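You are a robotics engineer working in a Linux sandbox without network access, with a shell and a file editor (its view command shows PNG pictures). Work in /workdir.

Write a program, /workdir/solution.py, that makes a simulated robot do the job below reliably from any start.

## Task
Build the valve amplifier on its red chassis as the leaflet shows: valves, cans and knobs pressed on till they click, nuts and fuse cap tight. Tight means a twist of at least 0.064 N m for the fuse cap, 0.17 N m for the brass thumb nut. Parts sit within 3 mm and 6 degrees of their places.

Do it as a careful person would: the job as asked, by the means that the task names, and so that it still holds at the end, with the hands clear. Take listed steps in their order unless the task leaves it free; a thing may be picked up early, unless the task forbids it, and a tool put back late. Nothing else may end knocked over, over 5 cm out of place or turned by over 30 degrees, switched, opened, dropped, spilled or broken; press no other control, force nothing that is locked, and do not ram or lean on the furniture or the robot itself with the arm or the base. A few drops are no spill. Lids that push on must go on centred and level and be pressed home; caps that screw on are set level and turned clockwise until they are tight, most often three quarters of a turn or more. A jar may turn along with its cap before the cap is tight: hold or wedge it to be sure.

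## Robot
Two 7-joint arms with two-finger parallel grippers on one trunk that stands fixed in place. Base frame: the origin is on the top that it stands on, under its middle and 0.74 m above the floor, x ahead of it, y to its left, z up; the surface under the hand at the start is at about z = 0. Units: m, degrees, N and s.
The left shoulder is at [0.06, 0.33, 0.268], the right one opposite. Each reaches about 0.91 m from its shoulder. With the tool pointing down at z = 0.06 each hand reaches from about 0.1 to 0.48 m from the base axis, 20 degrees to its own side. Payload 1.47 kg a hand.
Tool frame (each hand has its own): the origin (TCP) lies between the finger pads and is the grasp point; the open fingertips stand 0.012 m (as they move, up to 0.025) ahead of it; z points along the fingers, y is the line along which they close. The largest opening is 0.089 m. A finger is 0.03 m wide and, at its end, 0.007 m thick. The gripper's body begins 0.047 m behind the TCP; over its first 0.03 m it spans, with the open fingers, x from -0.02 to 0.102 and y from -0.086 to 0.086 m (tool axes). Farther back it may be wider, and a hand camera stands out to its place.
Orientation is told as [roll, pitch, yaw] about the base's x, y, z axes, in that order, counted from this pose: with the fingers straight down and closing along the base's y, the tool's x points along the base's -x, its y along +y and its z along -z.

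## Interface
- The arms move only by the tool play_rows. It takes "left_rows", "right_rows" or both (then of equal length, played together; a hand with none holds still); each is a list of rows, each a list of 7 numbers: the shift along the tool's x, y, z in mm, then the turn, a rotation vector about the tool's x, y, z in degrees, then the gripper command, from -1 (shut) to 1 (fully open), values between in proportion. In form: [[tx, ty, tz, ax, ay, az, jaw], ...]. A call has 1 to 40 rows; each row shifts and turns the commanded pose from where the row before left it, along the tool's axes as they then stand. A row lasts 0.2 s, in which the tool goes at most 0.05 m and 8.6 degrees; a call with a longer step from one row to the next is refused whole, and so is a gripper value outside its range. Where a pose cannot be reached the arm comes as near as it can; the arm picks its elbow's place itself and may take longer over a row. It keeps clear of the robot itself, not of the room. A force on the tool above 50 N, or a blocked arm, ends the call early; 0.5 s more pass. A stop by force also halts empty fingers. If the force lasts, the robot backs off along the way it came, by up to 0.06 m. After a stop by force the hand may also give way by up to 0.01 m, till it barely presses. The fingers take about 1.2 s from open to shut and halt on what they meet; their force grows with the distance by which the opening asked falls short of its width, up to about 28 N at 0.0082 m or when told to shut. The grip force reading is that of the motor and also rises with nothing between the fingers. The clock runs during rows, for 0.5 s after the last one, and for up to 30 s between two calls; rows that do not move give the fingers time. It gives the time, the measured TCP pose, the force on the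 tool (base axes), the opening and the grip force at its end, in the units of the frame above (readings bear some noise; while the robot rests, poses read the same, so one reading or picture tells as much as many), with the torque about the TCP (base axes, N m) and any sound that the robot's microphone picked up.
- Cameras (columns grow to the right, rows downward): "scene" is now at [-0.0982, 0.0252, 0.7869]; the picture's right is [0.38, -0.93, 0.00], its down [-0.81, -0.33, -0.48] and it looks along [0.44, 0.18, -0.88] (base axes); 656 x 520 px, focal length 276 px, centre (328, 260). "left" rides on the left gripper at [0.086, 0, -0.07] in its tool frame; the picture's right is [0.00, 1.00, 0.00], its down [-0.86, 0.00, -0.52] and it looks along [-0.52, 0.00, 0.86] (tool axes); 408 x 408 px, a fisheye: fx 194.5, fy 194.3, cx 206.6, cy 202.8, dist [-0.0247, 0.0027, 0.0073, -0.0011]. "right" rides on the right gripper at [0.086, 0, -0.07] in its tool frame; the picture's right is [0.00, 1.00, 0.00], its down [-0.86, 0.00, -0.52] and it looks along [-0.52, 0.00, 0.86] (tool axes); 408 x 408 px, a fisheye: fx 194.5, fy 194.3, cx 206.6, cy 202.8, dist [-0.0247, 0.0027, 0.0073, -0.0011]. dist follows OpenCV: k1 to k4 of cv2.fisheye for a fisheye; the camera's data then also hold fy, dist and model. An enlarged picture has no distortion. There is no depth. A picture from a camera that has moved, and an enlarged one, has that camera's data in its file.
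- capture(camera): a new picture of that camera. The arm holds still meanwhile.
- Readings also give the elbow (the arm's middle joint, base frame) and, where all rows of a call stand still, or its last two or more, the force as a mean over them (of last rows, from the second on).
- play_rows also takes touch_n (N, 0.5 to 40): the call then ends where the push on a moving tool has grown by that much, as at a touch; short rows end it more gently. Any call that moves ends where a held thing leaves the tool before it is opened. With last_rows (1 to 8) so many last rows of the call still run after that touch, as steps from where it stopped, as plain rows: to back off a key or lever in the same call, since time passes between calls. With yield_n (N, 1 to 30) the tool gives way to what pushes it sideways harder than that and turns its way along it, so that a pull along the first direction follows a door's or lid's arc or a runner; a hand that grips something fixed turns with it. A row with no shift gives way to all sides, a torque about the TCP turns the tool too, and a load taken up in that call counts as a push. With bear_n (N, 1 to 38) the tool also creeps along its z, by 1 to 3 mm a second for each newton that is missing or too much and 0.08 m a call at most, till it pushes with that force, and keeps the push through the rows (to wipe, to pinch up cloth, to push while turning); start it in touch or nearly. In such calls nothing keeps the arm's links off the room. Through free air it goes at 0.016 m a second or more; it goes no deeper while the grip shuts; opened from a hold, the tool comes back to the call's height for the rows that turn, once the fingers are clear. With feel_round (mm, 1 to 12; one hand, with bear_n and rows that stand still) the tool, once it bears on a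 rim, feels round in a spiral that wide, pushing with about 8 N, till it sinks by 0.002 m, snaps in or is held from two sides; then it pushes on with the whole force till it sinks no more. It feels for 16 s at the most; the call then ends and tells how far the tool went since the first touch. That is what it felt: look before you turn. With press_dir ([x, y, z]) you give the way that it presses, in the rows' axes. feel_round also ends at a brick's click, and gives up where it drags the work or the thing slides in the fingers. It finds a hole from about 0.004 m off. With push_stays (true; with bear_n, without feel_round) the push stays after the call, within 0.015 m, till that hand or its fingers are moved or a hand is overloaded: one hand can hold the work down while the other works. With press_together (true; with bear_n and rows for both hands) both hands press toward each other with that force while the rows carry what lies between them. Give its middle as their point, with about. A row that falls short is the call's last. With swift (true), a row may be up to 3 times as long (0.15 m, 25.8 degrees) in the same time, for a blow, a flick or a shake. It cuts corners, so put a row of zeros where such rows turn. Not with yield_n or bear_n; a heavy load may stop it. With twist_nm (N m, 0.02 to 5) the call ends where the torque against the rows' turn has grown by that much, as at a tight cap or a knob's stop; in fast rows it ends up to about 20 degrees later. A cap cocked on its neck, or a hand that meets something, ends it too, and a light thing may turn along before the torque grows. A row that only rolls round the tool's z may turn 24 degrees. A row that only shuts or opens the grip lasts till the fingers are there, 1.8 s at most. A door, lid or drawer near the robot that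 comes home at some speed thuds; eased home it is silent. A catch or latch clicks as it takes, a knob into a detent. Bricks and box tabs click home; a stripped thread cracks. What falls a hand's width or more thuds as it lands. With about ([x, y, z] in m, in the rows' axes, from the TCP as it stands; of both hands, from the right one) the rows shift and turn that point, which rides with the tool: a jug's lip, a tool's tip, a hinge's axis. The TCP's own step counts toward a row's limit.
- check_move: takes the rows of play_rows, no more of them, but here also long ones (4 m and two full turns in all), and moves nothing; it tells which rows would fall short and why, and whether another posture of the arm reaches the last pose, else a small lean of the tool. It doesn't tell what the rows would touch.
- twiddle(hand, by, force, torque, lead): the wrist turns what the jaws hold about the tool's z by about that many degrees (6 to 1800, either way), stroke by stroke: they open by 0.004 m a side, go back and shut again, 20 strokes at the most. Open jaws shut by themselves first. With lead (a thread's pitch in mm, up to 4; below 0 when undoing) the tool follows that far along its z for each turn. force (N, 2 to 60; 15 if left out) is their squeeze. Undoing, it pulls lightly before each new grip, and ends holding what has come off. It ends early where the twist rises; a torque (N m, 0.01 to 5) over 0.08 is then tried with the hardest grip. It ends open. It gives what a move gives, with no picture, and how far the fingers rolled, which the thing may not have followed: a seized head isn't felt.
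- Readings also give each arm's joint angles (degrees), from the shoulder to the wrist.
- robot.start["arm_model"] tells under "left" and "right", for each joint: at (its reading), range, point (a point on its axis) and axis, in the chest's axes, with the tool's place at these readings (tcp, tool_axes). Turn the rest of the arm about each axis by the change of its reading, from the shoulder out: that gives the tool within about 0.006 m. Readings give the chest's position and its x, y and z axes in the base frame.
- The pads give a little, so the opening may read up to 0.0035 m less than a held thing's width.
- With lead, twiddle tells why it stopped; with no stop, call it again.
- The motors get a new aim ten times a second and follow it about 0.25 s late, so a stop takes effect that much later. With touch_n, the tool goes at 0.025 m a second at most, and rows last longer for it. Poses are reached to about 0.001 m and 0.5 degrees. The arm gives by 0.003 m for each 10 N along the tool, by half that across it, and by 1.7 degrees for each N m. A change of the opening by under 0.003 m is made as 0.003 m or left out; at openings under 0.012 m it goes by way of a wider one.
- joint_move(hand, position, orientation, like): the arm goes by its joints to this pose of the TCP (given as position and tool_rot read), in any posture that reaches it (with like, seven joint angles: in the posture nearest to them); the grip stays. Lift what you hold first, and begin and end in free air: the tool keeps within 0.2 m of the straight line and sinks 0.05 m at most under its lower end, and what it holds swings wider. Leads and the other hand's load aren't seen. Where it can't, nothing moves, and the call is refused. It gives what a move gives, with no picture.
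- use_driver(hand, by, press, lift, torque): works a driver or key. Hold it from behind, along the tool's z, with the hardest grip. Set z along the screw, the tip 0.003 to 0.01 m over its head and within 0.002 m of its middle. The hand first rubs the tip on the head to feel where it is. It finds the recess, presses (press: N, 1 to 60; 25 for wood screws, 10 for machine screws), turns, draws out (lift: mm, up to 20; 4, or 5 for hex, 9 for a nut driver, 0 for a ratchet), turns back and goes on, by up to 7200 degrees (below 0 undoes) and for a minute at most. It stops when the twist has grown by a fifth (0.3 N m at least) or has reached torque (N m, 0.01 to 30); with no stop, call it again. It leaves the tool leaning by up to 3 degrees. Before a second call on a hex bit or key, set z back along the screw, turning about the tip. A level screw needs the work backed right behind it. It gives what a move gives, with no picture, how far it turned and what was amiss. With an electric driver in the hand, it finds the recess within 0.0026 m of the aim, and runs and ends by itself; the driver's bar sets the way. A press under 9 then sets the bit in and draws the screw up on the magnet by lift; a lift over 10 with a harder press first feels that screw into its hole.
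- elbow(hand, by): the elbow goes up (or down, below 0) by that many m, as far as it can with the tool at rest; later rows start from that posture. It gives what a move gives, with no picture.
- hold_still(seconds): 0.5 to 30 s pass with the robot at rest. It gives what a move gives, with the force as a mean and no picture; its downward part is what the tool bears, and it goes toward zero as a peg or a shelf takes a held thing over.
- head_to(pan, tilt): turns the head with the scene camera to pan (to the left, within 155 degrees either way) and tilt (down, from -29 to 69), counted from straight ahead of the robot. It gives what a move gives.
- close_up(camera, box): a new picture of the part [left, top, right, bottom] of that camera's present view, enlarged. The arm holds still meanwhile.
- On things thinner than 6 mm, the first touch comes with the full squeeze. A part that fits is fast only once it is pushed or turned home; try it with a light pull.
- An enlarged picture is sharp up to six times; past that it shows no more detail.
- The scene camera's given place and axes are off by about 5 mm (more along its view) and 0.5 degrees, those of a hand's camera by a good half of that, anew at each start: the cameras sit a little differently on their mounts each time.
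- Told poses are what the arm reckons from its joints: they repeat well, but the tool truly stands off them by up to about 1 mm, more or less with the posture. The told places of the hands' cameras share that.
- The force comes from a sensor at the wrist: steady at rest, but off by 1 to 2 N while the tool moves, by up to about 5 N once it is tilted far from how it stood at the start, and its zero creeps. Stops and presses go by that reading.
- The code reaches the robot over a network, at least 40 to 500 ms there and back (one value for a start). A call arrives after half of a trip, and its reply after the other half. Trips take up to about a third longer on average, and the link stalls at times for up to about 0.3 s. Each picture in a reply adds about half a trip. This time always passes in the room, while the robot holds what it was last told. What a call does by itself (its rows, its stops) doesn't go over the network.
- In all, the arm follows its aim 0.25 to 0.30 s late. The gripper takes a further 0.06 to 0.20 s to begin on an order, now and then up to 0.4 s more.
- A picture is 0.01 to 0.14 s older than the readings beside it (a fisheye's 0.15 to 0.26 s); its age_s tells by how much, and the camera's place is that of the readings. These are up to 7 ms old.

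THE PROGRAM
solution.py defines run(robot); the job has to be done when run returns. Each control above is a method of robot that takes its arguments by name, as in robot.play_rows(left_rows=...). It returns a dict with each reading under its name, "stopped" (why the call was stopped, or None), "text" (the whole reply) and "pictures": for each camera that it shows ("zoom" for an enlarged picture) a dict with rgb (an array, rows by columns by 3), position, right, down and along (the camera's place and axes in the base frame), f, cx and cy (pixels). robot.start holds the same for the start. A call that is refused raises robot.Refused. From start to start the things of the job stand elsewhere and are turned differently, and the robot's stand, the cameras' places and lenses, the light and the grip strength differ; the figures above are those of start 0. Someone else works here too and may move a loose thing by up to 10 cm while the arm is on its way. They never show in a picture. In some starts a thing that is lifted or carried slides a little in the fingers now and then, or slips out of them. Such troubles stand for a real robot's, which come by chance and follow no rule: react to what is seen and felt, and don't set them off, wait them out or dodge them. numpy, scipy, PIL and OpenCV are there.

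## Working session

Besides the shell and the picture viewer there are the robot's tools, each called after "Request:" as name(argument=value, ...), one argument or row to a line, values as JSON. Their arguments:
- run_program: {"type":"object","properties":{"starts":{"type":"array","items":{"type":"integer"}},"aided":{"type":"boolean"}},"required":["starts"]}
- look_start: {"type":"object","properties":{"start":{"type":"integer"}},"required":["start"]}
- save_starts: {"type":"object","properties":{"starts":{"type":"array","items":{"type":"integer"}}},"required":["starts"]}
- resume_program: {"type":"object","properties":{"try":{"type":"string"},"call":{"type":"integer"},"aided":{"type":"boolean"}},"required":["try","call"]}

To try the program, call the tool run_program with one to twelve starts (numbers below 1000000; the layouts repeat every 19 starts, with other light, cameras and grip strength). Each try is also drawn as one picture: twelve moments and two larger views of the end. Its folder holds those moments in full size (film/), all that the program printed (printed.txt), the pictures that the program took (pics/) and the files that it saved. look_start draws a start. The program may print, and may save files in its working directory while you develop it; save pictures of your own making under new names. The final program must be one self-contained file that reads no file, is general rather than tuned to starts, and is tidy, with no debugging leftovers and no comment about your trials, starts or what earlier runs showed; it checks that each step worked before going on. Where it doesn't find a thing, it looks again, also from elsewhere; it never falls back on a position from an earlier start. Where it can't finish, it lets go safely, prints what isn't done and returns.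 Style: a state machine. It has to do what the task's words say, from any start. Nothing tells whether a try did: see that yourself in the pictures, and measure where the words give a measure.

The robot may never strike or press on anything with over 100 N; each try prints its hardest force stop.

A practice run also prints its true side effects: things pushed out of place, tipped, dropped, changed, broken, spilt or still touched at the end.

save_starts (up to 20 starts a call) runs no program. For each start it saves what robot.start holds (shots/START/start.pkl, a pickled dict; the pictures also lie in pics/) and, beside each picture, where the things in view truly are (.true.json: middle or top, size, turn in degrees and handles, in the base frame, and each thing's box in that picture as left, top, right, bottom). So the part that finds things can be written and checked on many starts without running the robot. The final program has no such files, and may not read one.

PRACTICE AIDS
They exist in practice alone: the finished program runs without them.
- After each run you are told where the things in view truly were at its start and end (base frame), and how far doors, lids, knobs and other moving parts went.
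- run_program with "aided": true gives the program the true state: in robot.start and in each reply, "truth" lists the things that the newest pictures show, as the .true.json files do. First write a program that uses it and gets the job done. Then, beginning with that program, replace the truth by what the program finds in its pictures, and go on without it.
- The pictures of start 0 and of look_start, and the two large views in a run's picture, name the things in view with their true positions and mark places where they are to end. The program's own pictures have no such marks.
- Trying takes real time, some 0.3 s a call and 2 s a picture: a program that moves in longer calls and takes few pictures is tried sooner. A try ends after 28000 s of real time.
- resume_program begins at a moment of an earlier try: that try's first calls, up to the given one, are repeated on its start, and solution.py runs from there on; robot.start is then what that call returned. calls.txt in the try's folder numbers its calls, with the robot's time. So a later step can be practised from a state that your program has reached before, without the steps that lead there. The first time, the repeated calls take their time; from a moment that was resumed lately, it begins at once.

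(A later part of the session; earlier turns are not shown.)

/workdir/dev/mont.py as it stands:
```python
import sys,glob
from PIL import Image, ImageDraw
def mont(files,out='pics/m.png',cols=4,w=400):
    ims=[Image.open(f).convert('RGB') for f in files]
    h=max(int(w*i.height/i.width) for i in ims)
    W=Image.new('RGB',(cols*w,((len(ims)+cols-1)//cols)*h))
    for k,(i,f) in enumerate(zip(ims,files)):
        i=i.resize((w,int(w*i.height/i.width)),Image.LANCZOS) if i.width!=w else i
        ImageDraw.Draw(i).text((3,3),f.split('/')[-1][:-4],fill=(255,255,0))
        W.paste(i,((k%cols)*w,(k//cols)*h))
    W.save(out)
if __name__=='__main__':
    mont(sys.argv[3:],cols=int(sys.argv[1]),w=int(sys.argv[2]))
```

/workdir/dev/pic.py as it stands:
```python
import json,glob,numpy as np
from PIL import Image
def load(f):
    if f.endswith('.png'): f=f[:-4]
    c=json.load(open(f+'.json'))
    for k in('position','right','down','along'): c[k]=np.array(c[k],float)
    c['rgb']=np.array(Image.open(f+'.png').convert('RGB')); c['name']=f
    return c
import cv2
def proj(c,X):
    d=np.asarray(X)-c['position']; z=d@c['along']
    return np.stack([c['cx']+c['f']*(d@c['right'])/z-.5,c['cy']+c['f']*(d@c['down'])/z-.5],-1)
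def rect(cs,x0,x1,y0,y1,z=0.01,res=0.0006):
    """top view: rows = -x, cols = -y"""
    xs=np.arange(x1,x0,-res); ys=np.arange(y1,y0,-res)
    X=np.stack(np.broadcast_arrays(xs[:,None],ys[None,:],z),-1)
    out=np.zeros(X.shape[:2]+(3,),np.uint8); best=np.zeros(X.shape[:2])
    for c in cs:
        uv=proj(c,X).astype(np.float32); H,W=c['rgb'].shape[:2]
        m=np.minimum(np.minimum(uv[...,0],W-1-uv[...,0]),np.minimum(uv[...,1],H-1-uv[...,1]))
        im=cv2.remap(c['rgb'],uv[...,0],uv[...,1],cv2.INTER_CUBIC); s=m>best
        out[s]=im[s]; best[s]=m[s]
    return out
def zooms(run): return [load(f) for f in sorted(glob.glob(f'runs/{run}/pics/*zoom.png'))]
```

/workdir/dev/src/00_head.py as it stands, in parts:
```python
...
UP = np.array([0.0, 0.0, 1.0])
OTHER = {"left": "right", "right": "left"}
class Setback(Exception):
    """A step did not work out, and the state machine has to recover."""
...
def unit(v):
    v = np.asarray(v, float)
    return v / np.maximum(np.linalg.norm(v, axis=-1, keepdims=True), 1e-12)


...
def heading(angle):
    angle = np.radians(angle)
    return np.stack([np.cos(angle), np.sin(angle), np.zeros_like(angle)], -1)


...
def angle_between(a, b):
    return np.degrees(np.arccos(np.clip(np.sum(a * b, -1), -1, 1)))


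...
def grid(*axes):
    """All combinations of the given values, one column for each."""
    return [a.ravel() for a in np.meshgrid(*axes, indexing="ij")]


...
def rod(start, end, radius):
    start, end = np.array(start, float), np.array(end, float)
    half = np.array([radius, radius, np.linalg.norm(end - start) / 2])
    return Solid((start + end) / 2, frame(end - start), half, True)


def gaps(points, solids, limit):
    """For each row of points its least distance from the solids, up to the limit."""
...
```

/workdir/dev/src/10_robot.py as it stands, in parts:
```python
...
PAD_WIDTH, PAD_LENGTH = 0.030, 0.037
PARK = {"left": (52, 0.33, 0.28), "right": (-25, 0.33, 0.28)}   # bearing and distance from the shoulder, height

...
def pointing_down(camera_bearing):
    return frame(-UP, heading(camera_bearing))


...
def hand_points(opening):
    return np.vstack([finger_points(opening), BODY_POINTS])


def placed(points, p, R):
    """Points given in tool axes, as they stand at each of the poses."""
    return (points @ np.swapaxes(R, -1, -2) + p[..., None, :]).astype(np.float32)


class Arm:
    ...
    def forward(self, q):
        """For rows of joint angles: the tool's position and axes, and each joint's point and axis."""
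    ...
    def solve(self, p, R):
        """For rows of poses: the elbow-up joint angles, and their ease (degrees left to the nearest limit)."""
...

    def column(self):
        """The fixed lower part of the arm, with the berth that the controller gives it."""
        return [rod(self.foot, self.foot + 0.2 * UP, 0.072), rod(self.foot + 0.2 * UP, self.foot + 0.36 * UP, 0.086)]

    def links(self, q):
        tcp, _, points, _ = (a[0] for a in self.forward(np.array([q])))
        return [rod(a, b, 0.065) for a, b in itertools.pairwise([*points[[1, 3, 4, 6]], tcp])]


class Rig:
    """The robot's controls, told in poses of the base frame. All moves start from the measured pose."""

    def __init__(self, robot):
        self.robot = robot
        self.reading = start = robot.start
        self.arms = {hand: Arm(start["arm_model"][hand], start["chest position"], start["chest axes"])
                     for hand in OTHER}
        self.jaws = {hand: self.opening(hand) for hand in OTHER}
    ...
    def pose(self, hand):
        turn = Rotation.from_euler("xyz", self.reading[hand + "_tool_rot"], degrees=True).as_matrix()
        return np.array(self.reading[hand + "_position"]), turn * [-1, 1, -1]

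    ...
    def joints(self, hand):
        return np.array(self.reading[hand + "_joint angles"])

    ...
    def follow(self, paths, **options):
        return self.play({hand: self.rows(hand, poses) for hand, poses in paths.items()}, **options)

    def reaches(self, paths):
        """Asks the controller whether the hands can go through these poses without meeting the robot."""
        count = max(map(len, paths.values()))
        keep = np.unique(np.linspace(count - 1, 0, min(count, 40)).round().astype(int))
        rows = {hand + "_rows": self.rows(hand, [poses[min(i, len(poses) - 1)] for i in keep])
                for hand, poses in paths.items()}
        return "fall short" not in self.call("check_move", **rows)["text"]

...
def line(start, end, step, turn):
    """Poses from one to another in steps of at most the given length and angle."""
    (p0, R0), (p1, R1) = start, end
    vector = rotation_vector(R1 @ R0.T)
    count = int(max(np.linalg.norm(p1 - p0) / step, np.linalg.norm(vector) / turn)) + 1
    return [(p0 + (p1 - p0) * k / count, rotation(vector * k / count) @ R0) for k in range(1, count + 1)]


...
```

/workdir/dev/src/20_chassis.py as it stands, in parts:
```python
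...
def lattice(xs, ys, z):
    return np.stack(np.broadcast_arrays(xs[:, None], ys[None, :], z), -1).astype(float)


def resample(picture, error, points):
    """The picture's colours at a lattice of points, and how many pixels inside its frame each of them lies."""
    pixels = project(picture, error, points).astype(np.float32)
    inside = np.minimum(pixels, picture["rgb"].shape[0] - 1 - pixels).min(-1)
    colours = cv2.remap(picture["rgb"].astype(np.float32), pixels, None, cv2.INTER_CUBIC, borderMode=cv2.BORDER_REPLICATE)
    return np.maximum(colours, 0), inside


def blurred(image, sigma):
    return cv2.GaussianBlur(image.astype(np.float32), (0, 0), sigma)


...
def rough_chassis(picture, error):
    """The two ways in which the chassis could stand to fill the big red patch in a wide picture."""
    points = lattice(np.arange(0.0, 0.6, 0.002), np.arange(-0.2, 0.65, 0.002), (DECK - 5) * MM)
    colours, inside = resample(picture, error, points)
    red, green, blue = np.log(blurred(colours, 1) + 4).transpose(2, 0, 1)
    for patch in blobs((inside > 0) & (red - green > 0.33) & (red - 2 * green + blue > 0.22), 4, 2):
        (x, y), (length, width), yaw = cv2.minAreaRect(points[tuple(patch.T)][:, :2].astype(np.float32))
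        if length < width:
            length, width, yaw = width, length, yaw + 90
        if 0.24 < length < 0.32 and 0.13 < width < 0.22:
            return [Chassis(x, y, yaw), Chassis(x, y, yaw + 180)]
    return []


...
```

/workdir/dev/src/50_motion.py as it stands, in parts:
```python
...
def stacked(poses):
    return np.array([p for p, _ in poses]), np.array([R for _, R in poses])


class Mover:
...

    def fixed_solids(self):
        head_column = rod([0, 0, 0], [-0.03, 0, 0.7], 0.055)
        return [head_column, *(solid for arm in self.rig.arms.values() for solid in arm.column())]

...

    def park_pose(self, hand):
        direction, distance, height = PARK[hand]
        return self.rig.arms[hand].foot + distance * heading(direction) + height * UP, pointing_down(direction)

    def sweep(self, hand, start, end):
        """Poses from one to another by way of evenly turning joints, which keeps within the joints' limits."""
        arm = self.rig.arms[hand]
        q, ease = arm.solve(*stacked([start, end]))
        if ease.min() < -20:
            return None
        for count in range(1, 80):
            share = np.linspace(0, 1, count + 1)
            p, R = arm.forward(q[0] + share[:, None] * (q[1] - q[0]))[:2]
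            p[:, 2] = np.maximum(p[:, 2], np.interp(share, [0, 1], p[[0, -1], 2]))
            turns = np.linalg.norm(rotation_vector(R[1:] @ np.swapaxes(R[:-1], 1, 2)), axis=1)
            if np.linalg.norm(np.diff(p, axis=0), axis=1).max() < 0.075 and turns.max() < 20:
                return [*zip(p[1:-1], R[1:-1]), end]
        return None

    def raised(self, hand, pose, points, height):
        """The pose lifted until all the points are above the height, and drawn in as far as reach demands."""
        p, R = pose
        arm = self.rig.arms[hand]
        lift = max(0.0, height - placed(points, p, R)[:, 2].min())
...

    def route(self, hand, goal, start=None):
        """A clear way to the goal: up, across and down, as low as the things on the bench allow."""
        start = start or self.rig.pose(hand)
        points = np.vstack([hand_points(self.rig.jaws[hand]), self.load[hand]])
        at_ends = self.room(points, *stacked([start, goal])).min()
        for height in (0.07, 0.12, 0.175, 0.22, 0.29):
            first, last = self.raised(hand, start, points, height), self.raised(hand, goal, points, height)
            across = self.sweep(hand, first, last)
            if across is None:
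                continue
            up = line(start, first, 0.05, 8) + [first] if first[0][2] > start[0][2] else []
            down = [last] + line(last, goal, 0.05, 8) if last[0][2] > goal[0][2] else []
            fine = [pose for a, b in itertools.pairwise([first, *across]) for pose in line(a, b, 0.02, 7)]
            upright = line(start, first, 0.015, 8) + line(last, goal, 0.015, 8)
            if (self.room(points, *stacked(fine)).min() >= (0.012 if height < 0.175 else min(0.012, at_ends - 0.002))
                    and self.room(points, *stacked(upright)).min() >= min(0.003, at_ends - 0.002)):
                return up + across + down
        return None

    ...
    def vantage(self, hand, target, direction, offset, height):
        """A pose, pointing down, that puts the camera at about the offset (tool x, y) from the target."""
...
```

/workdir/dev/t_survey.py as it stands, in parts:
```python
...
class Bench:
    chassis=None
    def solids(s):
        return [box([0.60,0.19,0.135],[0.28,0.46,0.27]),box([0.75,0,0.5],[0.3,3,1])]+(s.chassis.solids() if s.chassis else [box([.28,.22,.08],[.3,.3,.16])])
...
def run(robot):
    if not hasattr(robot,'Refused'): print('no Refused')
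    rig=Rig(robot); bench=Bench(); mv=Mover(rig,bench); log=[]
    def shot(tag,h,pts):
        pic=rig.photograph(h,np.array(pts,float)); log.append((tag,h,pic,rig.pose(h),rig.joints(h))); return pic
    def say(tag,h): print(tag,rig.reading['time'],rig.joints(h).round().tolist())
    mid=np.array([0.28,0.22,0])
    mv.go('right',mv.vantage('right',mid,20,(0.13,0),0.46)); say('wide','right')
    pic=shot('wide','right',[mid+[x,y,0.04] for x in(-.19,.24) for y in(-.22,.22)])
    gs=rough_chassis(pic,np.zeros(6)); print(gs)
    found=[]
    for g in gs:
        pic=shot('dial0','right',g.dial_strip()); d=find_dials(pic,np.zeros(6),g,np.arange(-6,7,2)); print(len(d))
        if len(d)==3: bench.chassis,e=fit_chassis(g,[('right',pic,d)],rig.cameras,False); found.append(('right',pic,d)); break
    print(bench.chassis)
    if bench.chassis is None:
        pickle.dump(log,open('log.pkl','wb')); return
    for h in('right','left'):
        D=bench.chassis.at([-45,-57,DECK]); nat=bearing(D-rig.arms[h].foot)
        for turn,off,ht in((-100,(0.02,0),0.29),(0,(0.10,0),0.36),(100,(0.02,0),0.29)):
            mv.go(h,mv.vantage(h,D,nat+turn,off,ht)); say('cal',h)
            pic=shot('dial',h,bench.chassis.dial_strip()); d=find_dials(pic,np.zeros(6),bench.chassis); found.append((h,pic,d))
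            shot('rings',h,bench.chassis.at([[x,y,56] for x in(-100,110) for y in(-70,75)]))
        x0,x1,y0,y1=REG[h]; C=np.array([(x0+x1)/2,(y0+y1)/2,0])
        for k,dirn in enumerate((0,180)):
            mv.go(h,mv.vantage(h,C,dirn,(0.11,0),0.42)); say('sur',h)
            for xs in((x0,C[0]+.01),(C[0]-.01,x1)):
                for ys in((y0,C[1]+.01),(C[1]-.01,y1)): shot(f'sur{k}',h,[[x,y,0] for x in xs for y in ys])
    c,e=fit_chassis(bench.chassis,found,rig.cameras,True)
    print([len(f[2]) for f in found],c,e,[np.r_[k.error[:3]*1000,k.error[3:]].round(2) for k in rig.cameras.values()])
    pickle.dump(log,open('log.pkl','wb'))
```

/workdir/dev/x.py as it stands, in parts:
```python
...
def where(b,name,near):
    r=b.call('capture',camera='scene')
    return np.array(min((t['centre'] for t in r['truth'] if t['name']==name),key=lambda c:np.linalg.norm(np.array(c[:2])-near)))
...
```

Request:
run_program(
  starts=[100,101],
)

```text
start 100: the program crashed; ended at 7 s after 6 calls; force stops 0; side effects: none; picture: runs/014_start100/film.png
truly, at the start (base frame, m): amplifier chassis middle [0.275, 0.225, 0.077], turned -90.0 degrees; fuse middle [0.23, 0.01, 0.025], turned -90.0 degrees; valve guard middle [0.375, -0.07, 0.02], turned -90.0 degrees; small valve middle [0.318, 0.461, 0.019], turned -171.0 degrees; screening can middle [0.284, 0.377, 0.014], turned -90.0 degrees; power valve middle [0.305, 0.01, 0.053], turned -90.0 degrees; small valve middle [0.399, 0.41, 0.02], turned -167.0 degrees; screening can middle [0.323, 0.581, 0.023], turned 68.0 degrees; power valve middle [0.305, -0.07, 0.053], turned -90.0 degrees; rectifier valve middle [0.293, -0.122, 0.024], turned 21.0 degrees; cream knob middle [0.221, 0.503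, 0.019], turned -80.0 degrees; cream knob middle [0.179, 0.6, 0.014], turned -36.0 degrees; cream knob middle [0.234, 0.396, 0.019], turned 85.0 degrees; fuse cap middle [0.253, -0.073, 0.021], turned -85.0 degrees; brass thumb nut middle [0.255, -0.199, 0.016], turned -16.0 degrees; brass thumb nut middle [0.079, -0.127, 0.007], turned 168.0 degrees
truly, at the end (base frame, m): amplifier chassis middle [0.275, 0.225, 0.077], turned -90.0 degrees; fuse middle [0.23, 0.01, 0.025], turned -90.0 degrees; valve guard middle [0.375, -0.07, 0.02], turned -90.0 degrees; small valve middle [0.318, 0.461, 0.019], turned -171.0 degrees; screening can middle [0.284, 0.377, 0.014], turned -90.0 degrees; power valve middle [0.305, 0.01, 0.053], turned -90.0 degrees; small valve middle [0.399, 0.41, 0.02], turned -167.0 degrees; screening can middle [0.323, 0.581, 0.023], turned 68.0 degrees; power valve middle [0.305, -0.07, 0.053], turned -90.0 degrees; rectifier valve middle [0.293, -0.122, 0.024], turned 21.0 degrees; cream knob middle [0.221, 0.503, 0.019], turned -80.0 degrees; cream knob middle [0.179, 0.6, 0.014], turned -36.0 degrees; cream knob middle [0.234, 0.396, 0.019], turned 85.0 degrees; fuse cap middle [0.253, -0.073, 0.021], turned -85.0 degrees; brass thumb nut middle [0.255, -0.199, 0.016], turned -16.0 degrees; brass thumb nut middle [0.079, -0.127, 0.007], turned 168.0 degrees
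wide 3.5 [64.0, 32.0, -0.0, 46.0, 0.0, 102.0, 84.0]
[Chassis(x=0.2750000059604645, y=0.22200000286102295, yaw=90.0), Chassis(x=0.2750000059604645, y=0.22200000286102295, yaw=270.0)]
0
3
Chassis(x=np.float64(0.27475905774320425), y=np.float64(0.22257127338862598), yaw=np.float64(269.60351691686685))
Traceback (most recent call last):
  File "solution.py", line 656, in run
    mv.go(h,mv.vantage(h,D,nat+turn,off,ht)); say('cal',h)
    ~~~~~^^^^^^^^^^^^^^^^^^^^^^^^^^^^^^^^^^^
  File "solution.py", line 602, in go
    self.travel(goals | {hand: goal}, {hand: first}, {hand: then})
    ~~~~~~~~~~~^^^^^^^^^^^^^^^^^^^^^^^^^^^^^^^^^^^^^^^^^^^^^^^^^^^
  File "solution.py", line 595, in travel
    raise Setback(f"the {hand} hand did not get there ({stopped})")
<run_path>.Setback: the right hand did not get there (None)

start 101: the program ran to its end; ended at 4 s after 3 calls; force stops 0; side effects: none; picture: runs/014_start101/film.png
truly, at the start (base frame, m): amplifier chassis middle [0.252, 0.224, 0.077], turned -99.0 degrees; fuse middle [0.23, 0.01, 0.025], turned -90.0 degrees; valve guard middle [0.375, -0.07, 0.02], turned -90.0 degrees; small valve middle [0.115, 0.547, 0.011], turned -48.0 degrees; screening can middle [0.406, 0.494, 0.023], turned -16.0 degrees; power valve middle [0.305, -0.024, 0.024], turned -7.0 degrees; small valve middle [0.26, 0.587, 0.019], turned -20.0 degrees; screening can middle [0.236, 0.412, 0.023], turned -19.0 degrees; power valve middle [0.305, -0.07, 0.053], turned -90.0 degrees; rectifier valve middle [0.304, -0.187, 0.024], turned -10.0 degrees; cream knob middle [0.262, 0.533, 0.019], turned -2.0 degrees; cream knob middle [0.208, 0.549, 0.019], turned -170.0 degrees; cream knob middle [0.383, 0.645, 0.01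], turned -13.0 degrees; fuse cap middle [0.171, -0.113, 0.011], turned -167.0 degrees; brass thumb nut middle [0.267, -0.122, 0.016], turned 104.0 degrees; brass thumb nut middle [0.216, -0.184, 0.016], turned 76.0 degrees
truly, at the end (base frame, m): amplifier chassis middle [0.252, 0.224, 0.077], turned -99.0 degrees; fuse middle [0.23, 0.01, 0.025], turned -90.0 degrees; valve guard middle [0.375, -0.07, 0.02], turned -90.0 degrees; small valve middle [0.115, 0.547, 0.011], turned -48.0 degrees; screening can middle [0.406, 0.494, 0.023], turned -16.0 degrees; power valve middle [0.305, -0.024, 0.024], turned -7.0 degrees; small valve middle [0.26, 0.587, 0.019], turned -20.0 degrees; screening can middle [0.236, 0.412, 0.023], turned -19.0 degrees; power valve middle [0.305, -0.07, 0.053], turned -90.0 degrees; rectifier valve middle [0.304, -0.187, 0.024], turned -10.0 degrees; cream knob middle [0.262, 0.533, 0.019], turned -2.0 degrees; cream knob middle [0.208, 0.549, 0.019], turned -170.0 degrees; cream knob middle [0.383, 0.645, 0.01], turned -13.0 degrees; fuse cap middle [0.171, -0.113, 0.011], turned -167.0 degrees; brass thumb nut middle [0.267, -0.122, 0.016], turned 104.0 degrees; brass thumb nut middle [0.216, -0.184, 0.016], turned 76.0 degrees
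wide 3.5 [68.0, 32.0, -7.0, 45.0, 4.0, 102.0, 82.0]
[]
None
```

```bash
cd /workdir; ls runs/014_start100 runs/014_start101; python3 dev/mont.py 3 500 runs/014_start10{0,1}/pics/*zoom.png; cat runs/014_start100/calls.txt
```

```text
runs/014_start100:
calls.txt
film
film.png
pics
printed.txt
solution.py

runs/014_start101:
calls.txt
film
film.png
log.pkl
pics
printed.txt
solution.py
1 0.2 s check_move
2 3.5 s play_rows
3 4.0 s close_up
4 4.3 s close_up
5 4.9 s close_up
6 7.3 s play_rows
```

View /workdir/pics/m.png

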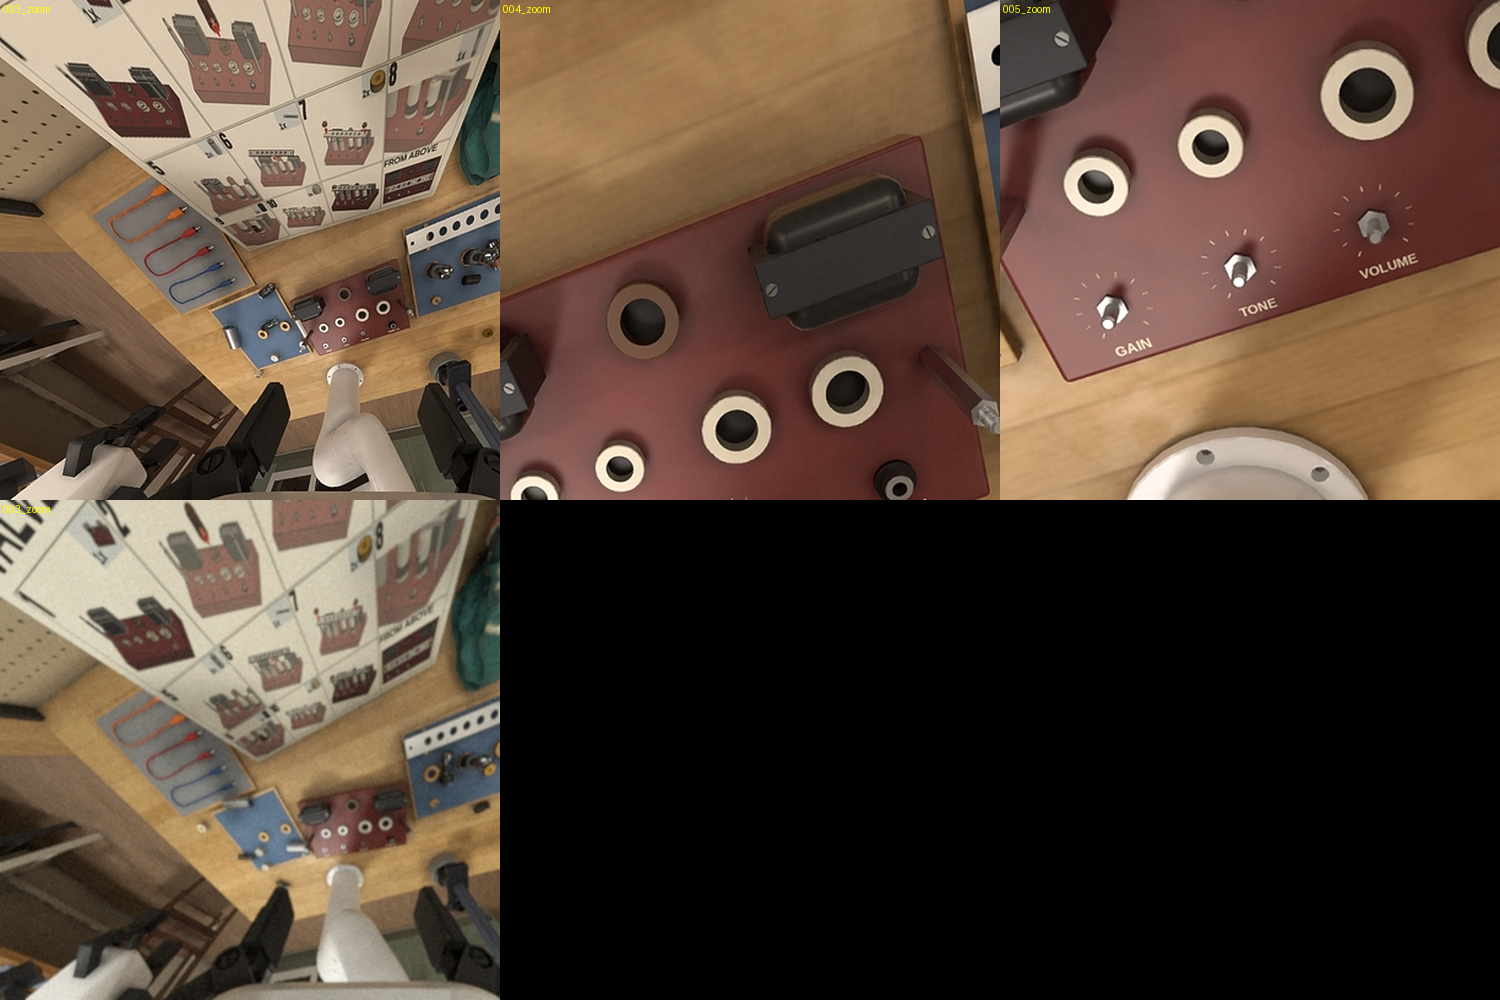

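View /workdir/runs/014_start100/film.png

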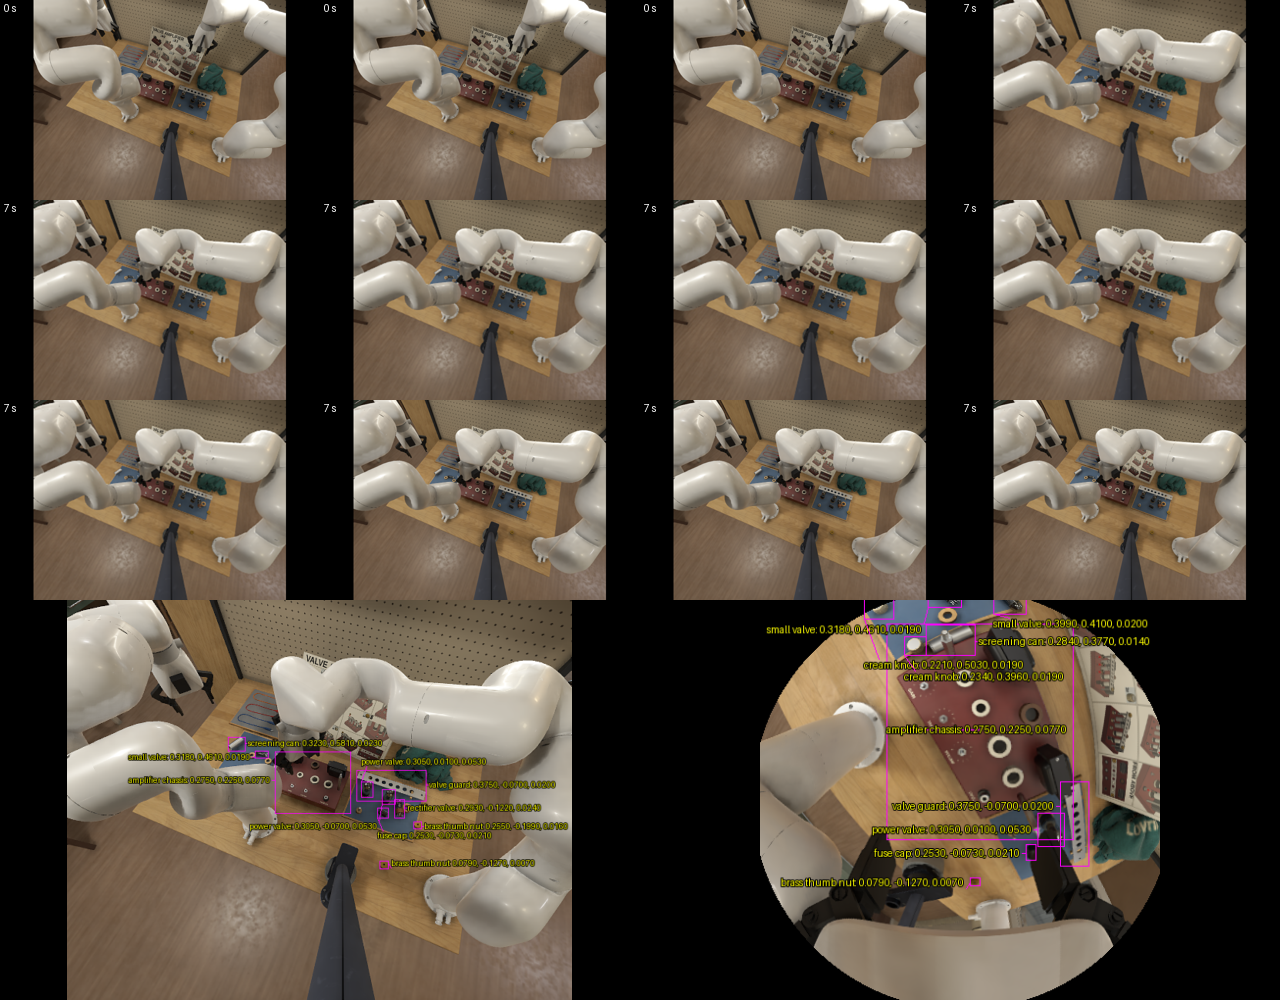

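```bash
cd /workdir; python3 - <<'EOF'
import re
s=open('dev/src/10_robot.py').read()
a=s.index('    def column(self):'); b=s.index('class Rig:')
s=s[:a]+'''    def column(self):
        return rod(self.foot, self.shoulder + 0.06 * UP, 0.072)

    def links(self, q):
        """The moving links at these joint angles, with the berth that the controller gives them."""
        tcp, _, points, axes = (a[0] for a in self.forward(np.array([q])))
        housing = rod(self.shoulder, self.shoulder + 0.135 * np.sign(self.axes[0, 2]) * axes[1], 0.066)
        return [housing] + [rod(a, b, 0.07) for a, b in itertools.pairwise([*points[[1, 3, 4, 6]], tcp])]


'''+s[b:]
s=s.replace('PARK = {"left": (52, 0.33, 0.28), "right": (-25, 0.33, 0.28)}','PARK = {"left": (45, 0.40, 0.28), "right": (-20, 0.36, 0.28)}')
open('dev/src/10_robot.py','w').write(s)
s=open('dev/src/50_motion.py').read()
a=s.index('    def fixed_solids'); b=s.index('    def sweep')
s=s[:a]+'''    def park_pose(self, hand):
        direction, distance, height = PARK[hand]
        return self.rig.arms[hand].foot + distance * heading(direction) + height * UP, pointing_down(direction)

    def parked(self, hand):
        return np.linalg.norm(self.rig.pose(hand)[0] - self.park_pose(hand)[0]) < 0.02

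    def robot_solids(self, parked=None):
        """The head's column, the arms' columns, and the links of the arm that is to be parked."""
        solids = [rod([0, 0, 0], [-0.03, 0, 0.7], 0.055), *(arm.column() for arm in self.rig.arms.values())]
        if parked:
            arm = self.rig.arms[parked]
            q = self.rig.joints(parked) if self.parked(parked) else arm.solve(*stacked([self.park_pose(parked)]))[0][0]
            solids += arm.links(q)
        return solids

    def obstacles(self, hand, but=None):
        return self.bench.solids(but) + self.robot_solids(OTHER[hand])

    def skin(self, hand):
        return np.vstack([hand_points(self.rig.jaws[hand]), self.load[hand]])

'''+s[b:]
a=s.index('    def route(')
s=s[:a]+'''    def route(self, hand, goal, first=(), then=()):
        """A clear way to the goal (up, across and down, as low as the things on the bench allow), or None.
        First and then give straight legs to go before and after it, which the caller answers for."""
        start = first[-1] if first else self.rig.pose(hand)
        points, solids = self.skin(hand), self.bench.solids() + self.robot_solids()
        at_ends = room(points, *stacked([start, goal]), solids).min() - 0.002
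        for height in (0.07, 0.12, 0.175, 0.22, 0.29):
            high_start, high_goal = self.raised(hand, start, points, height), self.raised(hand, goal, points, height)
            across = self.sweep(hand, high_start, high_goal)
            if across is None:
                continue
            level = [pose for a, b in itertools.pairwise([high_start, *across]) for pose in line(a, b, 0.02, 7)]
            upright = line(start, high_start, 0.015, 8) + line(high_goal, goal, 0.015, 8)
            if (room(points, *stacked(level), solids).min() >= (0.012 if height < 0.175 else min(0.012, at_ends))
                    and room(points, *stacked(upright), solids).min() >= min(0.003, at_ends)):
                up = legs(start, [high_start], 0.05) if high_start[0][2] > start[0][2] else []
                down = [high_goal] + line(high_goal, goal, 0.05, 8) if high_goal[0][2] > goal[0][2] else []
                return legs(self.rig.pose(hand), first) + up + across + down + [goal] + legs(goal, then)
        return None

    def drive(self, paths):
        stopped = self.rig.follow(paths, swift=True)
        for hand, path in paths.items():
            p, R = self.rig.pose(hand)
            if stopped or np.linalg.norm(p - path[-1][0]) > 0.008 or np.abs(R - path[-1][1]).max() > 0.06:
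                raise Setback(f"the {hand} hand did not get there: {stopped or 'out of reach'}")

    def parking(self, hand):
        """The way to the parking place as {hand: path}; nothing if the hand is there already."""
        if self.parked(hand):
            return {}
        path = self.route(hand, self.park_pose(hand))
        if path is None:
            raise Setback(f"no clear way to park the {hand} hand")
        return {hand: path}

    def go(self, hand, goal, first=(), then=(), later=()):
        """Takes a hand to its goal and the other one out of its way, if the arm can also do the later legs."""
        path = self.route(hand, goal, first, then)
        if path is None:
            return False
        whole, aside = {hand: path + legs(path[-1], later)}, self.parking(OTHER[hand])
        if aside and not self.rig.reaches(whole | aside):
            self.drive(aside)
            aside = {}
        if not aside and not self.rig.reaches(whole):
            return False
        self.drive({hand: path} | aside)
        return True

    def look_from(self, hand, target, direction, offset, height):
        """Points the hand down with its camera at about the offset (tool x, y) from the target."""
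        arm, camera = self.rig.arms[hand], self.rig.cameras[hand]
        turn, dx, dy = grid(np.arange(-180, 180, 20.0), *[np.arange(-0.12, 0.121, 0.04)] * 2)
        R = pointing_down(direction + turn)
        away = np.c_[offset[0] + dx, offset[1] + dy, np.full(len(dx), target[2] - height)]
        p = target + np.einsum("nij,nj->ni", R, away - camera.place)
        cost = np.abs(turn) / 60 + np.hypot(dx, dy) / 0.04 + shortfall(arm.solve(p, R)[1])
        cost[(angle_between(unit(-away), camera.axes[:, 2]) > 45) | (away[:, 0] > 0.7 * height)] = np.inf
        points, solids = self.skin(hand), self.obstacles(hand)
        clear = (i for i in cheapest(cost) if room(points, p[[i]], R[[i]], solids, 0.025)[0] > 0.02)
        if not any(self.go(hand, (p[i], R[i])) for i in itertools.islice(clear, 0, 40, 3)):
            raise Setback("found nowhere to look from")


def room(points, p, R, solids, limit=0.015):
    """For each pose, how much room the bench top and the solids leave round the points (tool axes)."""
    points = placed(points, p, R)
    return np.minimum(gaps(points, solids, limit), points[..., 2].min(1))


def cheapest(cost):
    order = np.argsort(cost)
    return order[np.isfinite(cost[order])]


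def legs(start, poses, step=0.03):
    """Straight, unhurried legs through the poses, with a halt at the end of each."""
    return [pose for a, b in itertools.pairwise([start, *poses]) for pose in line(a, b, step, 8) + [b]]


def shortfall(ease):
    """The cost of working near the limits of the joints."""
    return np.where(ease < 1, np.inf, np.maximum(0, 1 - ease / 12) ** 2)


'''
open('dev/src/50_motion.py','w').write(s)
s=open('dev/t_survey.py').read()
s=s.replace('def solids(s):','def solids(s,but=None):').replace("mv.go('right',mv.vantage('right',mid,20,(0.13,0),0.46))","mv.look_from('right',mid,180,(0.12,0),0.46)").replace("mv.go(h,mv.vantage(h,D,nat+turn,off,ht))","mv.look_from(h,D,nat+turn,off,ht)").replace("mv.go(h,mv.vantage(h,C,dirn,(0.11,0),0.42))","mv.look_from(h,C,dirn,(0.11,0),0.42)").replace("for x in(-.19,.24) for y in(-.22,.22)","for x in(-.16,.26) for y in(-.19,.19)")
open('dev/t_survey.py','w').write(s)
EOF
cat > dev/t2.py <<'EOF'
import sys,time; sys.path.insert(0,'dev')
import pic as P
for f in('00_head','10_robot','20_chassis','50_motion'): exec(open(f'dev/src/{f}.py').read())
for r in('014_start100','014_start101','006_start0','006_start2','006_start3','006_start8','006_start10'):
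    z=P.zooms(r)[0 if r[:3]=='014' else 18]
    pts=lattice(np.arange(0.1,0.45,.002),np.arange(0.08,.36,.002),.04); c,i=resample(z,np.zeros(6),pts); L=np.log(blurred(c,1)+4)[i>0]
    u,v=L[:,0]-L[:,1],L[:,1]-L[:,2]
    w=(v>0.3); rd=(v<0.2)&(u>0.15)&(L[:,1]<np.median(L[w,1])-.4)
    print(r,'wood',np.percentile(u[w],[5,50,95]).round(2),np.percentile(v[w],[5,50,95]).round(2),'red',np.percentile(u[rd],[5,20,50,95]).round(2),np.percentile(v[rd],[5,50,95]).round(2))
EOF
python3 dev/t2.py
```

```text
014_start100 wood [0.24 0.28 0.33] [0.33 0.4  0.49] red [0.25 0.41 0.51 0.68] [0.07 0.12 0.18]
014_start101 wood [0.18 0.21 0.31] [0.34 0.38 0.47] red [0.23 0.35 0.48 0.68] [0.06 0.12 0.19]
006_start0 wood [0.23 0.26 0.34] [0.34 0.43 0.49] red [0.33 0.45 0.53 0.66] [0.1  0.13 0.18]
006_start2 wood [0.22 0.26 0.36] [0.36 0.46 0.54] red [0.34 0.42 0.49 0.6 ] [0.1  0.15 0.19]
006_start3 wood [0.24 0.27 0.34] [0.37 0.45 0.51] red [0.36 0.47 0.53 0.68] [0.1  0.14 0.19]
006_start8 wood [0.25 0.29 0.38] [0.34 0.43 0.49] red [0.28 0.44 0.56 0.72] [0.06 0.11 0.17]
006_start10 wood [0.18 0.21 0.26] [0.34 0.41 0.48] red [0.27 0.38 0.48 0.59] [0.06 0.1  0.17]
```

```bash
cd /workdir; sed -i 's/(red - green > 0.33) & (red - 2 \* green + blue > 0.22)/(red - green > 0.22) \& (red - 2 * green + blue > 0.1)/' dev/src/20_chassis.py; cat dev/src/{00_head,10_robot,20_chassis,50_motion}.py dev/t_survey.py > solution.py; python3 -c "
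import solution,pickle,numpy as np
print(solution.rough_chassis(pickle.load(open('runs/014_start101/log.pkl','rb'))[0][2],np.zeros(6)))"
```

```text
[Chassis(x=0.2519513666629791, y=0.23028883337974548, yaw=81.11933135986328), Chassis(x=0.2519513666629791, y=0.23028883337974548, yaw=261.1193313598633)]
```

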